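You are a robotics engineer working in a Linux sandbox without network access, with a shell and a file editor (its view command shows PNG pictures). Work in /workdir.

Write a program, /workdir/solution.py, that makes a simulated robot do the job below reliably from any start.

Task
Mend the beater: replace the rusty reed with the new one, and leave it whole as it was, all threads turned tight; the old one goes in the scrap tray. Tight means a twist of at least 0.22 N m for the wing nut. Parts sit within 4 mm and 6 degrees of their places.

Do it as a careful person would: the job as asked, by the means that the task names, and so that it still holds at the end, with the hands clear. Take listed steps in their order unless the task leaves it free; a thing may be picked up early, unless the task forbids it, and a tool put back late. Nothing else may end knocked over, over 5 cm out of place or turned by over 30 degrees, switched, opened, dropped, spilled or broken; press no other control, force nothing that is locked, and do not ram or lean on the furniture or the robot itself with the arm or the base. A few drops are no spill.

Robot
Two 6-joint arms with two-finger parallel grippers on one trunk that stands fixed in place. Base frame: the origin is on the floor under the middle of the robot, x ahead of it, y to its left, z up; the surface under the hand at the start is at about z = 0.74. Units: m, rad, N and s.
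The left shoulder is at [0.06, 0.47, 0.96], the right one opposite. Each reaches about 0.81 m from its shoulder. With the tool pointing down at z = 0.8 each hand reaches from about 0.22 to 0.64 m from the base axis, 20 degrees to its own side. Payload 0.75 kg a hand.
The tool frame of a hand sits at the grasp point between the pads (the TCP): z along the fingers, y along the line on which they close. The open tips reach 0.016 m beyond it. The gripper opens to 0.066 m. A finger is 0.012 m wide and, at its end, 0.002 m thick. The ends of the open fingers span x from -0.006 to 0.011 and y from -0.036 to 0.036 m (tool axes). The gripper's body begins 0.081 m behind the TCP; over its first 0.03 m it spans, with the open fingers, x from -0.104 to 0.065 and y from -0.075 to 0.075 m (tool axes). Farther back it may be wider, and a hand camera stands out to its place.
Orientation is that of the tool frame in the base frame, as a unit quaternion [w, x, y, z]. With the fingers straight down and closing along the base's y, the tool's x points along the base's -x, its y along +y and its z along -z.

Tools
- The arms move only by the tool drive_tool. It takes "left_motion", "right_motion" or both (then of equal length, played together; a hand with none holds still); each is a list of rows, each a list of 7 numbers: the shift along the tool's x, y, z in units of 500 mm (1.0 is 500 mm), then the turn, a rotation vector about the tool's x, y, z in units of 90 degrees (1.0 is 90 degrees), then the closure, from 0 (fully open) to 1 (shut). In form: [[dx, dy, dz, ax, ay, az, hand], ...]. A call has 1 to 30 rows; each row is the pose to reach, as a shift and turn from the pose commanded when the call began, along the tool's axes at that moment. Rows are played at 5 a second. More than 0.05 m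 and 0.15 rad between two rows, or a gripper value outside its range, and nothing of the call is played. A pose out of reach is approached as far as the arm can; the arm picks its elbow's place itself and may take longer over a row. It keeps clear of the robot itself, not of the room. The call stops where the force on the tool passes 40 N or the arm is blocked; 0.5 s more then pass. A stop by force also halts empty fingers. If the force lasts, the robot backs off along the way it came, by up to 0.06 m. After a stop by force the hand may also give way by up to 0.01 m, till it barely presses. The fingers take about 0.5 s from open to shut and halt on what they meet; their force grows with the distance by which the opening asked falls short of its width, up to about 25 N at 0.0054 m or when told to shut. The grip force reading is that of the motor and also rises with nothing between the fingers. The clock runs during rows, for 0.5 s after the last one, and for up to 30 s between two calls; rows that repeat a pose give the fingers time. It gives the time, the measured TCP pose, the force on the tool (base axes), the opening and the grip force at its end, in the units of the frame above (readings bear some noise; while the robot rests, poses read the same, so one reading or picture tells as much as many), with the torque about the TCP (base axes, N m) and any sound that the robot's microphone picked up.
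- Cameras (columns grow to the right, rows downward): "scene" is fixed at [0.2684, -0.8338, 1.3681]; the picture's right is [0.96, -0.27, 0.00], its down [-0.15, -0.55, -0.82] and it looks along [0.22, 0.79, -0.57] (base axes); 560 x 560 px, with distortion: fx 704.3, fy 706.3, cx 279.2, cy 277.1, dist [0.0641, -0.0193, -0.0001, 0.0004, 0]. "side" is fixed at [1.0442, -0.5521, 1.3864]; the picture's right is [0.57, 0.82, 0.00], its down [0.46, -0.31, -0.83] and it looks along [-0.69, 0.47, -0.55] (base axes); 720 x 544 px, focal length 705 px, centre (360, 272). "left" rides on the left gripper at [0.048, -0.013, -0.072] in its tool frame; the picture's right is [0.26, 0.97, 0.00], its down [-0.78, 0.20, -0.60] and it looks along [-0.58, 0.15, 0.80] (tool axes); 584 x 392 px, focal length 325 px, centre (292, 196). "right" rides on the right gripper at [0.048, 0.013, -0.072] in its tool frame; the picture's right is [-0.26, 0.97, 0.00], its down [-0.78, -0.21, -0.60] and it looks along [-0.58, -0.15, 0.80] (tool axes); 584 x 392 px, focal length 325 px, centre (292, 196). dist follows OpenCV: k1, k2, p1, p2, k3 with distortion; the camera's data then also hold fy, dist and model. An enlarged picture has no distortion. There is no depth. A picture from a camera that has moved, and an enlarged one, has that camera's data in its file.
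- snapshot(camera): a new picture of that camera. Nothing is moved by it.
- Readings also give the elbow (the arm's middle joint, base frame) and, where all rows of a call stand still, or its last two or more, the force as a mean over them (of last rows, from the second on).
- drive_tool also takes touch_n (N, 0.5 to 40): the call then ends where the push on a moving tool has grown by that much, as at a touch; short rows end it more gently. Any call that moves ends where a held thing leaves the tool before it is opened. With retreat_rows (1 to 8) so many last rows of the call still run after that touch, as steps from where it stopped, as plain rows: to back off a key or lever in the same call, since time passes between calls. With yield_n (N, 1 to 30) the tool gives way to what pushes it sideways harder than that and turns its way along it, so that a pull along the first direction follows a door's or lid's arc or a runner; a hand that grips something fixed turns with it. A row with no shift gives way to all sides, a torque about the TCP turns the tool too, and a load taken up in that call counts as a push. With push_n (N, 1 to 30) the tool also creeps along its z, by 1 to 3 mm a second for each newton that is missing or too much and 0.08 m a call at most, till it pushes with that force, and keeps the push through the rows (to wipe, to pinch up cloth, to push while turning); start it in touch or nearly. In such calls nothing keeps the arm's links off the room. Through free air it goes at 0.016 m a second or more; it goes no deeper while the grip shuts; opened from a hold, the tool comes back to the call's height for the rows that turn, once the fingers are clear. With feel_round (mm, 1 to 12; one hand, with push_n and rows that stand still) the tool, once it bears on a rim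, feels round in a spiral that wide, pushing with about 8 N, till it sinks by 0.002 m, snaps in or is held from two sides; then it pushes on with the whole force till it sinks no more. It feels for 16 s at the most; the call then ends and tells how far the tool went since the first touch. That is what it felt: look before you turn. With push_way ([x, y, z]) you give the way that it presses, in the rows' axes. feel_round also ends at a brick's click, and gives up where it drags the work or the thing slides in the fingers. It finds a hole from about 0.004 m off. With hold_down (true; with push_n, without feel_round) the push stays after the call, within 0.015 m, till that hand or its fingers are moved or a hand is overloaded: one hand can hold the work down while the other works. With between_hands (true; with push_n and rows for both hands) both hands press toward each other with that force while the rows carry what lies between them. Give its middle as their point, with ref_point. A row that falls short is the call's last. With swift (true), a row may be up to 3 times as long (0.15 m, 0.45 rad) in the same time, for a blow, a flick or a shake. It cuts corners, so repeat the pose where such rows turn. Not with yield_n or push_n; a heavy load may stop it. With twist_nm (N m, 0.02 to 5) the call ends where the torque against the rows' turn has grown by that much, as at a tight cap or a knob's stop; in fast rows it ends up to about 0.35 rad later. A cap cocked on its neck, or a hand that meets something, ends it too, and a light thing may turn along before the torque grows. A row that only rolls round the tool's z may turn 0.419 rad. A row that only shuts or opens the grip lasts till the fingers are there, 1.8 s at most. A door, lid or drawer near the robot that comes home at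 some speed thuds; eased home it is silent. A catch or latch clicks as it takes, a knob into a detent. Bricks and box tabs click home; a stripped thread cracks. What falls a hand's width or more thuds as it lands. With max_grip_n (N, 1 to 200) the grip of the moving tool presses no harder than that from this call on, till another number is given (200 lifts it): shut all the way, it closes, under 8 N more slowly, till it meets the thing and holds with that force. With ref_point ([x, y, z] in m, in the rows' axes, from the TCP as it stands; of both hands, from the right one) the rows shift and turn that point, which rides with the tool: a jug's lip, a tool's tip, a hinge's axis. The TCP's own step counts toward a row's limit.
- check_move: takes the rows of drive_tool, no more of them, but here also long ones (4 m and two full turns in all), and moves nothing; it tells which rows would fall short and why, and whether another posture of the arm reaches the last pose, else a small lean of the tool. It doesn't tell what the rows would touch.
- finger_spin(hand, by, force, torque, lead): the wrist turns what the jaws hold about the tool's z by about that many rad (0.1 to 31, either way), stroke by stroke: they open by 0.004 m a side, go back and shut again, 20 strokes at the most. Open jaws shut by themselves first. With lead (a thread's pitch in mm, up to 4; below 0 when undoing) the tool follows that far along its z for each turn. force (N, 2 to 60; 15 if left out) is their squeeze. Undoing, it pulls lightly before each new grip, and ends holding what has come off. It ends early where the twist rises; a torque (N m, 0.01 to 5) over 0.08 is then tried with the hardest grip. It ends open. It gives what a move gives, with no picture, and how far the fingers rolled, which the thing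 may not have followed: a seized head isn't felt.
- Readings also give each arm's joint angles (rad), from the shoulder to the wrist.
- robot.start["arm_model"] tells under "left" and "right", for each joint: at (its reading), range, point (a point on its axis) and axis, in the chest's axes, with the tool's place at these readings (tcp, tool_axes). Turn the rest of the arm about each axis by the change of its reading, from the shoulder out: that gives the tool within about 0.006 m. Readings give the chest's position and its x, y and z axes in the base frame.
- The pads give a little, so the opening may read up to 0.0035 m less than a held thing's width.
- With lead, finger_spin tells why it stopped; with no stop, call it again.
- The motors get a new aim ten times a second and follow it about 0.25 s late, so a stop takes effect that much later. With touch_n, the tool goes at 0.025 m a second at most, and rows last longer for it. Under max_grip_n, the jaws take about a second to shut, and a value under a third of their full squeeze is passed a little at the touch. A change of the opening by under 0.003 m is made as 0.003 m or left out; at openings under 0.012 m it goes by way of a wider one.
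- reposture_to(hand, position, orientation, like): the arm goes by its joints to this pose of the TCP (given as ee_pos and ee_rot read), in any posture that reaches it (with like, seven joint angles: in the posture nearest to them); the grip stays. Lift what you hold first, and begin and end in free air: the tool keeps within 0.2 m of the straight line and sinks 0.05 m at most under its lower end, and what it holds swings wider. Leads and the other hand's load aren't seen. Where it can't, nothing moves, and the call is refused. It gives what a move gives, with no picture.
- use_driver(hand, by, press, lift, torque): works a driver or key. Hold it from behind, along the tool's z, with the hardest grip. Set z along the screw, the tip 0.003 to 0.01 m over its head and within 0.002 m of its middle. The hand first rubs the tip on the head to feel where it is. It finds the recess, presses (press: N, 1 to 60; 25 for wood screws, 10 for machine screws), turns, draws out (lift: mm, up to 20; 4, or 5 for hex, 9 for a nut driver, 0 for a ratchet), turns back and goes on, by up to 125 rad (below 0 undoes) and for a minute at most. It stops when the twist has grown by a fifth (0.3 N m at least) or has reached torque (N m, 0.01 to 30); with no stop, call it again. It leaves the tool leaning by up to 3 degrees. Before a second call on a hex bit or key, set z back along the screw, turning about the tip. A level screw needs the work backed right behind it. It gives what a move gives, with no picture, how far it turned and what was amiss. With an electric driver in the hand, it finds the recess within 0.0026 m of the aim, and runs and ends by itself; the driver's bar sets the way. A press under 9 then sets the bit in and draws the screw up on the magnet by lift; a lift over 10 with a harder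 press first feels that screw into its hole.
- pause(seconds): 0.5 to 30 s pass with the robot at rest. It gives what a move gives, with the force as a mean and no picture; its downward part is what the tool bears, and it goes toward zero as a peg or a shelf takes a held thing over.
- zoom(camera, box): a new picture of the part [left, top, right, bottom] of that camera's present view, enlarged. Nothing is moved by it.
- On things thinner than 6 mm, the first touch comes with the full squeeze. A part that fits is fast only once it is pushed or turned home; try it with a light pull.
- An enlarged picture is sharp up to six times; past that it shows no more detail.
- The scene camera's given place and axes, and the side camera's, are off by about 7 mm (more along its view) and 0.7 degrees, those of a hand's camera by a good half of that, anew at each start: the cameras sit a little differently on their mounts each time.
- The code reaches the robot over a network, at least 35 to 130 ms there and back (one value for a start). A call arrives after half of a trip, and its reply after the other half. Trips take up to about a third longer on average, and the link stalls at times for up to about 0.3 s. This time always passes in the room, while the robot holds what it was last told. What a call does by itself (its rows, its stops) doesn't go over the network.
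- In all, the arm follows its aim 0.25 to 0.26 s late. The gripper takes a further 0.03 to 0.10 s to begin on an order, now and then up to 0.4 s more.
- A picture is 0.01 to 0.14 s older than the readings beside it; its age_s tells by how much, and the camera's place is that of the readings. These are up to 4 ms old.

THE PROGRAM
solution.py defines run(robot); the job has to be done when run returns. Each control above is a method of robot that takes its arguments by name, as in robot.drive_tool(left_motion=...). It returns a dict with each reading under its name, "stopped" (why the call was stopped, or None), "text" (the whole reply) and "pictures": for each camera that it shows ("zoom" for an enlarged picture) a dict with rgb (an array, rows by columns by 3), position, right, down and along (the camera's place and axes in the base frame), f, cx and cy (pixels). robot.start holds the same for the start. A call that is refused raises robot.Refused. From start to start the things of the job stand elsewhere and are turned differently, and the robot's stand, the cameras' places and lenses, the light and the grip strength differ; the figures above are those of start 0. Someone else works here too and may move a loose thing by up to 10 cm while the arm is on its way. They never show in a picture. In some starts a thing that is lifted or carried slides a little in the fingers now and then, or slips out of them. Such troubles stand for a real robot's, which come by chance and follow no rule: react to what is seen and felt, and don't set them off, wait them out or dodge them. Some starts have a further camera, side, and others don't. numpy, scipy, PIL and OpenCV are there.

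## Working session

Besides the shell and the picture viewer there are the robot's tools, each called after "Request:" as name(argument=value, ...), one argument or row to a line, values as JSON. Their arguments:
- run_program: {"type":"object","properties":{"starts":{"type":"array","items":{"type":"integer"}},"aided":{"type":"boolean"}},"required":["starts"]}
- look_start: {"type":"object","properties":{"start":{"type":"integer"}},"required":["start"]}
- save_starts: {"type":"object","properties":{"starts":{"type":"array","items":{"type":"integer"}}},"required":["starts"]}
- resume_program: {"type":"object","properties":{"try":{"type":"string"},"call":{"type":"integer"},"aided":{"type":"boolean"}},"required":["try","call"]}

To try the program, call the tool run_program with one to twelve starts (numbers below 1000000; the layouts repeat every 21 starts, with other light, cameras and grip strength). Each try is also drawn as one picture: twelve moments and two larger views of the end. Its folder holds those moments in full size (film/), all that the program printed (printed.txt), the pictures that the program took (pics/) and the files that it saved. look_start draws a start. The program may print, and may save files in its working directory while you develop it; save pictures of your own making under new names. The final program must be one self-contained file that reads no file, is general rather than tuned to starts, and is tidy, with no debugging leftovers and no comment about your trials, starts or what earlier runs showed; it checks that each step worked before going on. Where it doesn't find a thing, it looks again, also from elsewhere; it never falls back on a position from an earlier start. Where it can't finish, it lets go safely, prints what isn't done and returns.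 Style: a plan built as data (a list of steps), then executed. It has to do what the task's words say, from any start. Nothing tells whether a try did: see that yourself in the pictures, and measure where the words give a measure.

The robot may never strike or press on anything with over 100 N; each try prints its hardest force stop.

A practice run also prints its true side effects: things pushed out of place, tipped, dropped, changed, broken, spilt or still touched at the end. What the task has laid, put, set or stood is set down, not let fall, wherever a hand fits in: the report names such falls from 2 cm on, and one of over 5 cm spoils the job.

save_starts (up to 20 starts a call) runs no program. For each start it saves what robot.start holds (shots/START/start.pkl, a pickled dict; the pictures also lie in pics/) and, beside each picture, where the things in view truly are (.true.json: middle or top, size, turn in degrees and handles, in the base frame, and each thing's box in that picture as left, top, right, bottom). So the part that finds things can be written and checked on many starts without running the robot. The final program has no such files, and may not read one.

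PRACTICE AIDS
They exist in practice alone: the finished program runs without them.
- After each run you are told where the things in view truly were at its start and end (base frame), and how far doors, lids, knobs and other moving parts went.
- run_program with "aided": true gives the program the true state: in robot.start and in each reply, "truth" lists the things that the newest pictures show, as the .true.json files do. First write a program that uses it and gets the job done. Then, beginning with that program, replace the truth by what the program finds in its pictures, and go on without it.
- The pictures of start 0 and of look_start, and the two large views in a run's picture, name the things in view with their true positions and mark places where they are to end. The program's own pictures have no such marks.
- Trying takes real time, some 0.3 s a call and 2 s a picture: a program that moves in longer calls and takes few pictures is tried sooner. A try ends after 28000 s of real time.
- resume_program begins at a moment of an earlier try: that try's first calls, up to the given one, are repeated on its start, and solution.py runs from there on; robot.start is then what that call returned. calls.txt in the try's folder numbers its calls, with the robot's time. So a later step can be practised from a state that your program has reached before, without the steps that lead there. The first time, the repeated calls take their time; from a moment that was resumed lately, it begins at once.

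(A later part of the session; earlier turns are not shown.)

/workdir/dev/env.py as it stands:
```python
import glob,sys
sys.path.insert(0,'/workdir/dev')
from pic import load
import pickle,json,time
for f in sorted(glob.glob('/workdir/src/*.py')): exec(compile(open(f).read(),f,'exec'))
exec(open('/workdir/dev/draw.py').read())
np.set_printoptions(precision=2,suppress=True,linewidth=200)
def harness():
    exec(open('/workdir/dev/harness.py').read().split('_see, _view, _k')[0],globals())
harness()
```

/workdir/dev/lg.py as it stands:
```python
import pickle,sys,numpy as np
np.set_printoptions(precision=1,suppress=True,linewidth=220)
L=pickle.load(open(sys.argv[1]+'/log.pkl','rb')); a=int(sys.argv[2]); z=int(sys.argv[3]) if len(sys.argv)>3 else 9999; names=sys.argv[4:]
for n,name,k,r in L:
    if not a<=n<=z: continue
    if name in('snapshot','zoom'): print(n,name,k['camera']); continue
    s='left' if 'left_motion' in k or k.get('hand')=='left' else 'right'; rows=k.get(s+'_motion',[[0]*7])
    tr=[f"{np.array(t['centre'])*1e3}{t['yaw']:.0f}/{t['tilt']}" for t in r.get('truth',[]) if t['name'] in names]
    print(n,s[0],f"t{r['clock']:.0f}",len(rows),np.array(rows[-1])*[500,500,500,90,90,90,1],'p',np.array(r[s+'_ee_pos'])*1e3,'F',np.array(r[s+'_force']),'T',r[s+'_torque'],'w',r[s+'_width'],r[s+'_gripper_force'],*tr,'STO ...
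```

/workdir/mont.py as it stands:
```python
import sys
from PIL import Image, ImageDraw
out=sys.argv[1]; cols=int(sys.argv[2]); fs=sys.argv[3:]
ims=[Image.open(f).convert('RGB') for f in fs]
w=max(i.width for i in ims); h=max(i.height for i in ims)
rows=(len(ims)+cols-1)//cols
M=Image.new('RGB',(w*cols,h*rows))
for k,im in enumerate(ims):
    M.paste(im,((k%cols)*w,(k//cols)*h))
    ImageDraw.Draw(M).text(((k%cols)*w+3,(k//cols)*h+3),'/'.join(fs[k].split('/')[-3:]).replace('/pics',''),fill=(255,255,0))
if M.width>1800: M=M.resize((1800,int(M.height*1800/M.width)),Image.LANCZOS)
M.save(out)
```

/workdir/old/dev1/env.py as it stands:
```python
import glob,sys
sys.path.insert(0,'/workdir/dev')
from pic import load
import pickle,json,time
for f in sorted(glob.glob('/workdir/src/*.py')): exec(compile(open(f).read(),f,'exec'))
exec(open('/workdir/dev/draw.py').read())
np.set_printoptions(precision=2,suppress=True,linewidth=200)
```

```bash
cd /workdir; export OMP_NUM_THREADS=1 OPENBLAS_NUM_THREADS=1; python dev/lg.py runs/028_start100 214 236 'scrap tray' | cut -c1-250; python dev/lg.py runs/028_start135 203 216 'scrap tray' | cut -c1-250; python mont.py /tmp/m1.png 3 runs/028_start100/see0218_080.jpg runs/028_start100/see0224_081.jpg runs/028_start135/see0205_081.jpg runs/028_start135/see0209_082.jpg runs/028_start135/see0213_083.jpg; python dev/lg.py runs/028_start135 305 365 'wing nut' | cut -c1-250
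```

```text
214 l t537 4 [0. 0. 0. 0. 0. 0. 1.] p [362.5 -62.3 840.1] F [-1.7  5.8  2.8] T [0.12, -0.01, -0.06] w 0.0072 28.3 [420. 210. 752.]-75/0  
215 l t543 26 [ -39.4  -40.4 -115.1   -1.    -0.9    0.1    1. ] p [319.  -60.8 941.7] F [  8.2 -15.4  -0.1] T [0.18, 0.21, -0.04] w 0.0067 29.1 [420. 210. 752.]-75/0  
216 snapshot left
217 l t552 28 [308.9  87.7   9.2 -46.4  20.  -92.8   1. ] p [415.7 222.4 851.3] F [ 0.7 -1.8  2.8] T [0.16, 0.2, 0.17] w 0.0061 29.0 [420. 210. 752.]-75/0  
218 snapshot left
219 l t556 2 [ -8.2   1.2 -16.6   1.5  -0.7  -0.7   1. ] p [415.6 221.8 855.6] F [ 0.8  0.  -6.5] T [-0.17, -0.17, -0.14] w 0.0061 28.9 [420. 210. 752.]-75/0  
220 r t557 3 [0.  0.  0.  0.  0.  0.  0.2] p [ 296.2 -384.6 1106.5] F [ 1.7  1.2 -0.2] T [0.06, -0.03, 0.0] w 0.0557 0.1 [420. 210. 752.]-75/0  
221 l t559 7 [20.5 73.8 41.7 -2.4  1.3  0.2  1. ] p [393.4 298.2 849.5] F [ 1.2 -0.8  1.8] T [0.17, 0.13, 0.16] w 0.0061 28.8 [420. 210. 752.]-75/0  
222 snapshot left
223 r t565 19 [-307.6  386.7  148.2   -1.8  -20.5   -0.2    0.2] p [199.2 106.4 978.3] F [ -3.4 -12.7  -2.8] T [-0.11, 0.09, -0.06] w 0.0557 0.0 [420. 210. 752.]-75/0  
224 snapshot right
225 r t572 19 [ 235.8 -378.4 -256.1    1.3   20.6   -0.1    0.2] p [ 294.3 -380.2 1103.1] F [5.3 2.  3.4] T [0.0, -0.29, -0.01] w 0.0557 0.1 [420. 210. 752.]-75/0  
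226 l t573 2 [ -7.9   1.7 -14.5   1.2  -0.7  -0.6   1. ] p [392.8 298.3 853.2] F [ 0.6 -1.4 -6.9] T [-0.1, -0.09, -0.09] w 0.0061 29.0 [420. 210. 752.]-75/0  
227 r t574 3 [0.  0.  0.  0.  0.  0.  0.2] p [ 293.9 -380.3 1102.8] F [4.2 1.8 3. ] T [0.01, -0.24, -0.06] w 0.0557 0.1 [420. 210. 752.]-75/0  
228 l t576 4 [-11.3 -70.8  -4.5  -1.    0.4   1.4   1. ] p [421.5 232.9 847. ] F [-5.9  6.2 -0.7] T [-0.17, -0.12, -0.14] w 0.0061 29.1 [420. 210. 752.]-75/0  
229 snapshot left
230 r t580 15 [-279.5  315.6  148.5   -1.   -20.3   -0.     0.2] p [233.1  41.5 977.7] F [-2.7 -6.2  0.1] T [-0.22, 0.1, -0.05] w 0.0557 0.0 [420. 210. 752.]-75/0  
231 snapshot right
232 r t585 16 [ 209.6 -311.6 -241.9    0.9   20.3   -0.2    0.2] p [ 295.7 -378.3 1104.3] F [5.3 3.7 3.4] T [-0.06, -0.14, -0.06] w 0.0557 0.0 [420. 210. 752.]-75/0  
233 l t586 5 [13.3 -7.9 29.8 -0.2 -0.1 -0.2  1. ] p [419.6 234.  815.5] F [ 0.8 -0.9  1.4] T [0.18, 0.14, 0.14] w 0.0061 28.8 [420. 210. 752.]-75/0  
234 l t588 4 [ 1.9 -3.1  6.   0.1 -0.2  0.   1. ] p [420.  234.7 808.1] F [0.5 0.6 2.9] T [0.11, 0.26, 0.2] w 0.0061 28.5 [420. 210. 752.]-75/0  
235 l t590 6 [0. 0. 0. 0. 0. 0. 0.] p [419.9 234.3 807.7] F [-2.4  2.2  1.5] T [0.06, 0.12, 0.13] w 0.0661 0.1 [420. 210. 752.]-75/0  
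236 l t594 17 [  1.2 -50.7  10.6   0.6  -0.3  -0.3   0. ] p [432.4 194.6 779.2] F [-5.2  4.7  2.8] T [0.18, 0.15, 0.17] w 0.0661 0.0 [420. 210. 752.]-75/0  
203 snapshot left
204 l t554 23 [236.1 202.   11.7 -40.4  11.1 -45.1   1. ] p [418.2 137.6 851.1] F [ 0.1 -1.4  2.8] T [0.13, 0.15, 0.15] w 0.007 31.3 [415. 110. 752.]-102/0  
205 snapshot left
206 l t558 2 [-10.7   2.6 -16.5   1.1  -1.2  -0.7   1. ] p [418.4 137.3 852.2] F [ 0.3 -1.3 -6.1] T [-0.19, -0.1, -0.16] w 0.007 30.8 [415. 110. 752.]-102/0  
207 r t559 3 [0.  0.  0.  0.  0.  0.  0.2] p [ 296.5 -384.9 1105.7] F [0.8 1.6 0.1] T [0.04, -0.04, -0.03] w 0.0558 0.1 [415. 110. 752.]-102/0  
208 l t561 7 [22.6 73.3 39.9 -2.1  1.5  0.3  1. ] p [434.6 216.4 848.7] F [ 0.7 -0.5  1.9] T [0.14, 0.11, 0.16] w 0.007 31.2 [415. 110. 752.]-102/0  
209 snapshot left
210 l t564 2 [-11.3   3.3 -16.2   0.8  -1.3  -0.8   1. ] p [434.3 216.  853.6] F [ 2.7 -3.4 -5.4] T [0.17, 0.05, 0.06] w 0.007 30.8 [415. 110. 752.]-102/0  
211 r t565 3 [0.  0.  0.  0.  0.  0.  0.2] p [ 296.4 -385.  1105.8] F [ 1.3 -0.2 -0.2] T [0.02, 0.0, 0.02] w 0.0558 0.0 [415. 110. 752.]-102/0  
212 l t567 7 [  5.3 -68.8  -6.6  10.7   1.2  -3.1   1. ] p [417.3 149.6 849.4] F [ 0.1 -1.6  3.2] T [0.17, 0.17, 0.11] w 0.007 31.0 [415. 110. 752.]-102/0  
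213 snapshot left
214 l t569 5 [12.6 -3.8 28.9  0.   0.   0.1  1. ] p [417.4 149.8 817.9] F [ 0.6 -1.   2.6] T [0.19, 0.13, 0.11] w 0.007 30.8 [415. 110. 752.]-102/0  
215 l t570 4 [ 3.7 -0.9  7.   0.1  0.  -0.1  1. ] p [417.5 150.  812.4] F [0.1 0.6 4.6] T [0.19, 0.18, 0.14] w 0.007 30.4 [415. 110. 752.]-102/0  
216 l t573 6 [0. 0. 0. 0. 0. 0. 0.] p [417.3 149.5 812.3] F [ 1.4 -1.6  0.4] T [0.2, 0.11, 0.11] w 0.0659 0.1 [415. 110. 752.]-102/0  
305 l t763 17 [  43.7  423.5 -172.6    7.3   24.9   18.9    0. ] p [ 293.2  381.9 1101.7] F [ 5.7 -2.   3.2] T [0.0, -0.15, 0.03] w 0.0659 0.0 [256. 168. 750.]-90/0 [ 258. -194.  750.]44/0  
306 r t769 27 [ 52.5 119.   94.6   9.6   5.4 153.9   0.2] p [ 261.1 -192.   838.5] F [2.  1.3 2.9] T [-0.15, 0.1, 0.06] w 0.0558 0.1 [256. 168. 750.]-90/0 [ 258. -194.  750.]44/0  
307 snapshot right
308 r t774 6 [ 2.9 -2.1 58.5  0.5  0.3 -0.9  0.2] p [ 258.5 -193.9  778.9] F [ 0.4 -0.1  3.2] T [-0.11, 0.08, -0.06] w 0.0526 0.1 [256. 168. 750.]-90/0 [ 258. -194.  750.]44/0  
309 snapshot right
310 l t781 20 [-235.7 -401.1  242.4    0.1  -27.7   -0.9    0. ] p [157.5 -75.7 893.8] F [-0.5  7.7  2. ] T [0.2, 0.0, 0.16] w 0.0659 0.0 [256. 168. 750.]-90/0 [ 258. -194.  750.]44/0  
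311 snapshot left
312 l t788 20 [  88.9  403.  -322.9    0.1   27.8    0.9    0. ] p [ 294.9  381.4 1101.3] F [ 4.5 -2.   2.2] T [0.01, -0.25, 0.04] w 0.0659 0.1 [256. 168. 750.]-90/0 [ 258. -194.  750.]44/0  
313 l t789 3 [0.  0.  0.  0.  0.  0.  0.2] p [ 294.7  381.9 1101.2] F [ 5.3 -1.2  1.8] T [-0.02, -0.19, 0.03] w 0.0562 0.0 [256. 168. 750.]-90/0 [ 258. -194.  750.]44/0  
314 r t790 3 [0.  0.  0.  0.  0.  0.  0.2] p [ 257.4 -195.3  777.3] F [1.  0.2 1.7] T [-0.08, 0.1, -0.01] w 0.0558 0.1 [256. 168. 750.]-90/0 [ 258. -194.  750.]44/0  
315 r t792 7 [ -2.7   4.8 -70.4  -1.7  -0.3   0.4   0.2] p [ 257.6 -196.1  839.5] F [ 0.  -0.6 -5. ] T [0.11, -0.17, 0.0] w 0.0558 0.1 [256. 168. 750.]-90/0 [ 258. -194.  750.]44/0  
316 r t797 21 [-166.3 -113.4 -259.2   -4.6   -6.1  -93.6    0.2] p [ 298.2 -384.3 1103.9] F [-0.4  0.8 -4.2] T [-0.03, -0.18, 0.0] w 0.0558 0.1 [256. 168. 750.]-90/0 [ 258. -194.  750.]44/0  
317 zoom scene
318 r t811 9 [-12.  191.5 169.7  -0.3   3.3   3.5   0.2] p [ 179.5 -244.2  935.1] F [0.9 0.2 3.6] T [-0.15, 0.11, 0.02] w 0.0558 0.1 [256. 168. 750.]-90/0 [ 258. -194.  750.]44/0  
319 snapshot right
320 r t829 13 [-55.3 -44.2  75.6  -8.6  -9.7 -45.    0.2] p [ 253.9 -228.   866.3] F [0.1 2.  3.1] T [-0.14, 0.11, 0.09] w 0.0558 0.1 [256. 168. 750.]-90/0 [ 258. -194.  750.]44/0  
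321 zoom right
322 r t836 22 [-48.6  25.    4.5  23.6  -1.2  87.3   0.2] p [ 224.7 -187.4  869.2] F [-1.7 -4.8 -1.4] T [0.1, -0.05, 0.07] w 0.0558 0.0 [256. 168. 750.]-90/0 [ 258. -194.  750.]44/0  
323 zoom right
324 r t842 18 [-126.  -209.  -208.1   -8.3    6.6  -47.6    0.2] p [ 297.  -384.6 1103.7] F [ 0.1  1.4 -3.7] T [-0.01, -0.15, -0.04] w 0.0558 0.0 [256. 168. 750.]-90/0 [ 258. -194.  750.]44/0  
325 r t848 22 [-88.5 164.2 284.3   6.    7.6  93.8   0.2] p [ 261.1 -191.6  833.9] F [2.  0.8 2.8] T [-0.11, 0.16, -0.06] w 0.0558 0.2 [256. 168. 750.]-90/0 [ 258. -194.  750.]44/0  
326 snapshot right
327 r t852 5 [ 2.9 -1.7 54.1  0.1  0.3 -1.1  0.2] p [ 258.9 -192.8  779.7] F [-0.2 -0.3  2.1] T [0.08, -0.02, -0.02] w 0.0526 0.2 [256. 168. 750.]-90/0 [ 258. -194.  750.]44/0  
328 snapshot right
329 l t859 20 [-234.6 -399.8  242.8   -0.1  -27.8   -0.8    0.2] p [158.1 -75.8 894.2] F [-0.4  8.5  1.8] T [0.17, 0.04, 0.16] w 0.0562 0.0 [256. 168. 750.]-90/0 [ 258. -194.  750.]44/0  
330 snapshot left
331 l t865 20 [  89.8  402.8 -321.9   -0.2   27.9    0.5    0.2] p [ 294.1  380.9 1102.3] F [ 6.  -2.   2.3] T [-0.05, -0.26, 0.03] w 0.0562 0.1 [256. 168. 750.]-90/0 [ 258. -194.  750.]44/0  
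332 l t866 3 [0.  0.  0.  0.  0.  0.  0.2] p [ 293.8  381.  1102.2] F [ 4.7 -1.5  1.8] T [-0.03, -0.21, 0.02] w 0.0562 0.0 [256. 168. 750.]-90/0 [ 258. -194.  750.]44/0  
333 r t867 3 [0.  0.  0.  0.  0.  0.  0.2] p [ 258.5 -193.6  778. ] F [2.2 2.8 0.2] T [-0.14, 0.13, -0.06] w 0.0558 0.1 [256. 168. 750.]-90/0 [ 258. -194.  750.]44/0  
334 r t869 7 [ -2.9   5.7 -70.3  -1.8  -0.3   0.6   0.2] p [ 259.8 -194.4  839.9] F [-0.4 -0.1 -5.8] T [0.13, -0.11, 0.05] w 0.0558 0.0 [256. 168. 750.]-90/0 [ 258. -194.  750.]44/0  
335 r t874 21 [-164.9 -116.3 -258.4   -4.7   -6.1  -93.3    0.2] p [ 297.8 -384.6 1103.1] F [ 1.5  0.3 -4.3] T [-0.04, -0.17, 0.0] w 0.0558 0.1 [256. 168. 750.]-90/0 [ 258. -194.  750.]44/0  
336 zoom scene
337 r t886 9 [-12.8 190.6 169.4  -0.2   3.4   3.5   0.2] p [ 179.2 -244.2  935.7] F [1.1 1.2 3.8] T [-0.15, 0.15, -0.02] w 0.0558 0.0 [256. 168. 750.]-90/0 [ 258. -194.  750.]44/0  
338 snapshot right
339 r t900 13 [-43.8 -39.9  75.   -8.6  -9.7 -45.    0.2] p [ 243.9 -233.6  866.2] F [1.1 1.7 3.8] T [-0.12, 0.11, 0.07] w 0.0558 0.1 [256. 168. 750.]-90/0 [ 258. -194.  750.]44/0  
340 zoom right
341 r t908 24 [-45.7  27.3   6.7  23.6  -0.8  87.3   0.2] p [ 214.3 -190.4  869.6] F [0.9 1.5 3.4] T [-0.13, 0.05, -0.09] w 0.0558 0.0 [256. 168. 750.]-90/0 [ 258. -194.  750.]44/0  
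342 zoom right
343 r t915 18 [-137.8 -203.2 -207.2   -8.3    6.5  -47.8    0.2] p [ 296.5 -383.7 1103. ] F [ 0.5  1.6 -5.3] T [-0.03, -0.17, -0.07] w 0.0558 0.0 [256. 168. 750.]-90/0 [ 258. -194.  750.]44/0  
344 r t920 22 [-89.9 162.4 283.5   5.8   7.7  93.8   0.2] p [ 262.5 -193.3  834.5] F [2.4 0.7 3.2] T [-0.15, 0.11, -0.02] w 0.0558 0.1 [256. 168. 750.]-90/0 [ 258. -194.  750.]44/0  
345 snapshot right
346 r t924 5 [ 5.  -1.4 54.5 -0.3  0.4 -0.4  0.2] p [ 259.3 -192.6  779.6] F [0.3 1.2 3.7] T [-0.11, 0.1, 0.0] w 0.0526 0.1 [256. 168. 750.]-90/0 [ 258. -194.  750.]44/0  
347 snapshot right
348 l t930 20 [-233.2 -401.4  241.4    0.1  -27.8   -0.5    0.2] p [157.9 -75.6 893.9] F [-0.5  7.6  1.8] T [0.14, 0.06, 0.12] w 0.0562 0.1 [256. 168. 750.]-90/0 [ 258. -194.  750.]44/0  
349 snapshot left
350 l t936 20 [  90.2  402.5 -322.    -0.2   27.7    0.6    0.2] p [ 294.8  381.4 1101.2] F [ 4.9 -1.4  2. ] T [-0.01, -0.21, 0.04] w 0.0562 0.0 [256. 168. 750.]-90/0 [ 258. -194.  750.]44/0  
351 l t938 3 [0.  0.  0.  0.  0.  0.  0.2] p [ 294.7  381.5 1101.1] F [ 4.  -1.7  2.6] T [0.03, -0.23, 0.04] w 0.0562 0.1 [256. 168. 750.]-90/0 [ 258. -194.  750.]44/0  
352 r t939 3 [0.  0.  0.  0.  0.  0.  0.2] p [ 257.1 -194.   778. ] F [-0.1 -1.4  1.6] T [-0.01, 0.03, -0.06] w 0.0558 0.1 [256. 168. 750.]-90/0 [ 258. -194.  750.]44/0  
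353 r t941 7 [ -1.6   4.3 -70.3  -1.5  -0.    0.2   0.2] p [ 257.  -194.8  839.2] F [-0.4 -0.6 -6.4] T [0.13, -0.1, 0.01] w 0.0558 0.1 [256. 168. 750.]-90/0 [ 258. -194.  750.]44/0  
354 r t946 21 [-164.9 -114.7 -260.4   -4.3   -6.3  -93.7    0.2] p [ 296.8 -384.4 1104.1] F [ 1.9  1.  -2.8] T [-0.05, -0.13, -0.08] w 0.0558 0.0 [256. 168. 750.]-90/0 [ 258. -194.  750.]44/0  
355 zoom scene
356 r t959 9 [-14.3 189.9 170.4  -0.2   3.3   4.    0.2] p [ 179.  -243.2  935.7] F [ 0.1 -0.3  3.5] T [-0.15, 0.12, 0.01] w 0.0558 0.0 [256. 168. 750.]-90/0 [ 258. -194.  750.]44/0  
357 snapshot right
358 r t975 13 [-55.5 -44.7  75.8  -8.5  -9.8 -45.2   0.2] p [ 255.4 -229.1  866.2] F [1.2 1.4 3.6] T [-0.18, 0.1, 0.1] w 0.0558 0.1 [256. 168. 750.]-90/0 [ 258. -194.  750.]44/0  
359 zoom right
360 r t982 22 [-49.1  26.1   4.9  23.6  -1.   87.3   0.2] p [ 225.  -186.9  868.4] F [-1.8 -6.4 -0.7] T [0.16, 0.03, 0.0] w 0.0558 0.0 [256. 168. 750.]-90/0 [ 258. -194.  750.]44/0  
361 zoom right
362 r t989 18 [-125.  -209.6 -208.8   -8.4    6.6  -47.7    0.2] p [ 296.7 -383.7 1103.8] F [ 0.3 -0.4 -4.4] T [0.0, -0.18, -0.04] w 0.0558 0.0 [256. 168. 750.]-90/0 [ 258. -194.  750.]44/0  
363 r t994 22 [-89.4 162.2 284.5   6.2   7.5  93.8   0.2] p [ 262.5 -192.4  834.2] F [1.4 1.  3.7] T [-0.15, 0.13, 0.02] w 0.0558 0.0 [256. 168. 750.]-90/0 [ 258. -194.  750.]44/0  
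364 snapshot right
365 r t998 5 [ 4.6 -2.1 54.1 -0.3  0.4 -0.2  0.2] p [ 258.8 -192.6  780.4] F [2.2 1.7 3.2] T [-0.18, 0.06, 0.05] w 0.0526 0.1 [256. 168. 750.]-90/0 [ 258. -194.  750.]44/0  
```

View /tmp/m1.png

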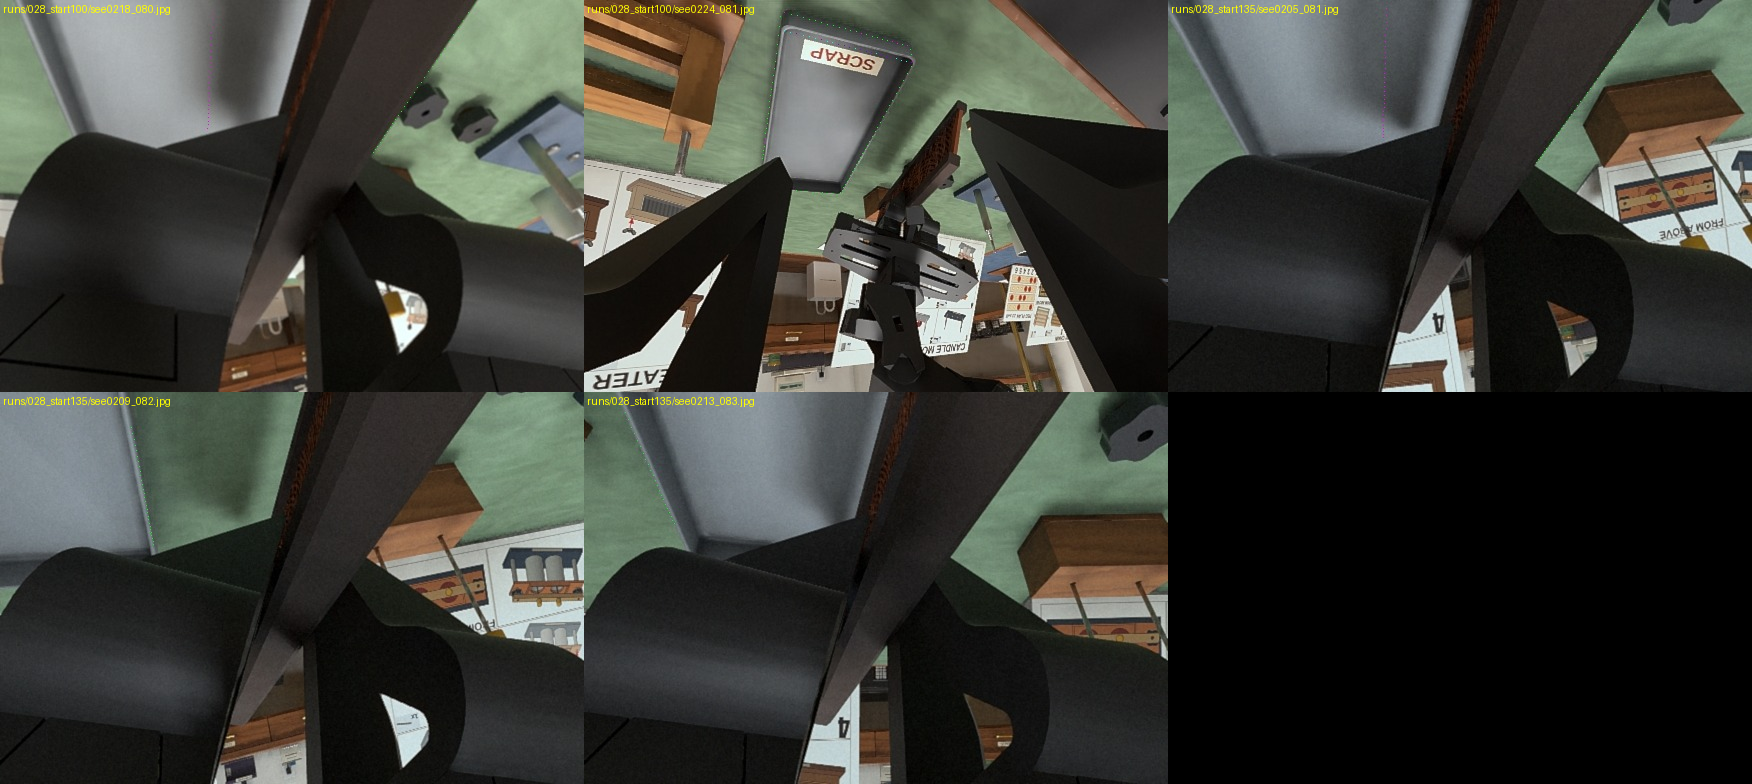

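```bash
cd /workdir; export OMP_NUM_THREADS=1 OPENBLAS_NUM_THREADS=1; cat dev/seen.py; python mont.py /tmp/m1.png 3 runs/028_start135/see0307_144.jpg runs/028_start135/v0309.png runs/028_start135/v0311.png runs/028_start135/see0321_145.jpg runs/028_start135/v0328.png runs/028_start135/see0366*.jpg; grep -E "see03(6[0-9]|7[0-9])" runs/028_start135/sees.txt; grep -h "nut ok" runs/028_*/sees.txt | awk '{print $7}' | sed 's/share=//' | sort -n | awk '{a[NR]=$1} END{print NR, a[1],a[int(NR*.02)],a[int(NR*.05)],a[int(NR*.1)],a[int(NR*.5)]}'
```

```text
exec(open('/workdir/dev/env.py').read())
import os
def seen(tag):
    "bench, view and things of a recorded look: '020_start9/see0243_102'"
    f=glob.glob(f'/workdir/runs/{tag}*.pkl')[0]; b,cam,things=loads(open(f,'rb').read()); d,n=os.path.dirname(f),os.path.basename(f)[3:7]
    v=View.__new__(View); v.camera=cam; _,v.focal,v.centre=pickle.load(open(f'{d}/v{n}.pkl','rb'))
    v.rgb=cv2.imread(f'{d}/v{n}.png')[:,:,::-1].astype(np.float32); v.size=np.array(v.rgb.shape[1::-1]); v.blurred={}
    return b,v,things
def shown(b,v,g,scale=1):
    st=b.belief.state(); b.belief.restore(g.state); im=draw(v,g.marks,scale); b.belief.restore(st); return im
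def moved(b,v,g,t):
    st=b.belief.state(); rel=inv(v.camera.pose)@t.pose; b.belief.restore(g.state); d=err(v.camera.pose@rel,t.pose); b.belief.restore(st); return d
def raw2(d,n,state):
    d='/workdir/runs/'+d; b=loads(open(glob.glob(f'{d}/{state}*.pkl')[0],'rb').read()); name,focal,centre=pickle.load(open(f'{d}/v{n:04d}.pkl','rb'))
    L={i:r for i,t,k,r in pickle.load(open(d+'/log.pkl','rb'))}; r=L[max(i for i in L if i<=n and 'left_ee_pos' in L[i])]
    for a in b.arms: a.read(r)
    b.truth={t['name']:t for t in L[n].get('truth',r.get('truth',[]))}
    cam=[t for t in b.belief.things if t.name==name][0]
    return b,View(dict(f=focal[0],fy=focal[1],cx=centre[0]+.5,cy=centre[1]+.5,rgb=cv2.imread(f'{d}/v{n:04d}.png')[:,:,::-1]),cam)
def state(d,tag):
    return loads(open(sorted(glob.glob(f'/workdir/runs/{d}/state{tag}*.pkl'))[0],'rb').read())
def plan_view(b,extra=(),k=1200):
    "top view: x up, y left"
    im=np.zeros((int(.6*k),int(1.1*k),3),np.uint8); px=lambda p:np.c_[(.55-p[:,1])*k,(.7-p[:,0])*k].astype(np.int32)
    for p in px(b.mat.cells[b.mat.bare>0]): cv2.circle(im,tuple(map(int,p)),4,(30,80,30),-1)
    S=[(s,(255,255,255)) for t in b.belief.things if t.name not in ROBOT_PARTS for s in t.solids()]+[(s,(90,90,255)) for s in b.keep_out+[(FURNITURE[1:],b.table.pose)]]+[(s,(255,200,0)) for s in extra]
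    for (shape,where),c in S:
        for part in shape: cv2.polylines(im,[cv2.convexHull(px(at(where,part.corners)))],True,c,1)
    return im
see0361_152 right right nut ok=True n=69 share=0.91 surprise=0.7 moved=[-0.39 -0.42 -0.22 -0.02  0.05 -0.2 ] prior=[0.82 1.05 0.54 0.17 0.13 0.29] 0.4s
see0364_153 right right nut ok=True n=45 share=0.77 surprise=0.2 moved=[-0.87 -1.06 -0.05 -0.    0.01 -0.34] prior=[4.48 4.49 0.48 0.15 0.13 1.42] 0.6s
see0366_154 right right nut ok=True n=68 share=0.73 surprise=1.7 moved=[-0.02 -0.76  0.03 -0.04  0.01 -0.07] prior=[0.65 0.72 0.48 0.15 0.13 0.39] 0.0s
see0368_155 right right nut ok=True n=88 share=0.73 surprise=0.8 moved=[-0.09 -0.01  0.32  0.02 -0.02  0.02] prior=[0.41 0.48 0.43 0.14 0.12 0.29] 0.1s
see0371_156 right right nut ok=True n=76 share=0.99 surprise=1.7 moved=[-0.66 -0.38  0.51 -1.06  0.19  1.12] prior=[1.05 1.04 0.82 1.66 1.66 1.67] 0.5s
see0374_157 left  beater+cap ok=True n=92 share=0.98 surprise=0.7 moved=[ 0.34  1.95 -0.17  0.2   0.02  0.09] prior=[3.37 3.27 2.8  0.46 0.48 0.38] 0.6s
see0374_158 left  right nut ok=True n=21 share=0.96 surprise=1.5 moved=[ 0.62  0.43  0.51  0.86  0.51 -0.04] prior=[1.19 2.55 3.7  2.43 0.91 0.63] 0.6s
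see0375_159 right beater+cap ok=True n=72 share=0.97 surprise=2.7 moved=[ 0.69  0.45  0.79  0.1  -0.15  0.08] prior=[1.14 1.18 0.66 0.15 0.15 0.22] 0.6s
see0375_160 right right nut ok=True n=74 share=0.99 surprise=2.6 moved=[-0.05 -0.35 -0.14 -1.75  0.39 -0.1 ] prior=[0.24 0.36 0.45 1.18 0.66 0.55] 0.0s
see0378_161 left  beater+cap ok=True n=86 share=0.99 surprise=0.9 moved=[-0.29  0.39  0.01  0.04  0.01 -0.1 ] prior=[0.96 0.81 0.52 0.11 0.14 0.27] 0.7s
see0378_162 left  right nut ok=True n=21 share=0.88 surprise=0.5 moved=[-0.23 -0.19 -0.22  0.12  0.1  -0.  ] prior=[0.64 0.59 0.55 0.56 0.56 0.48] 0.5s
see0379_163 right beater+cap ok=True n=61 share=0.93 surprise=1.6 moved=[ 0.27 -0.27  0.11 -0.   -0.06  0.09] prior=[0.68 0.6  0.43 0.1  0.11 0.22] 0.1s
see0379_164 right right nut ok=True n=72 share=0.97 surprise=0.6 moved=[ 0.05  0.06 -0.05 -0.11 -0.01  0.05] prior=[0.2  0.2  0.31 0.5  0.48 0.45] 0.0s
762 0.73 0.80 0.84 0.87 0.94
```

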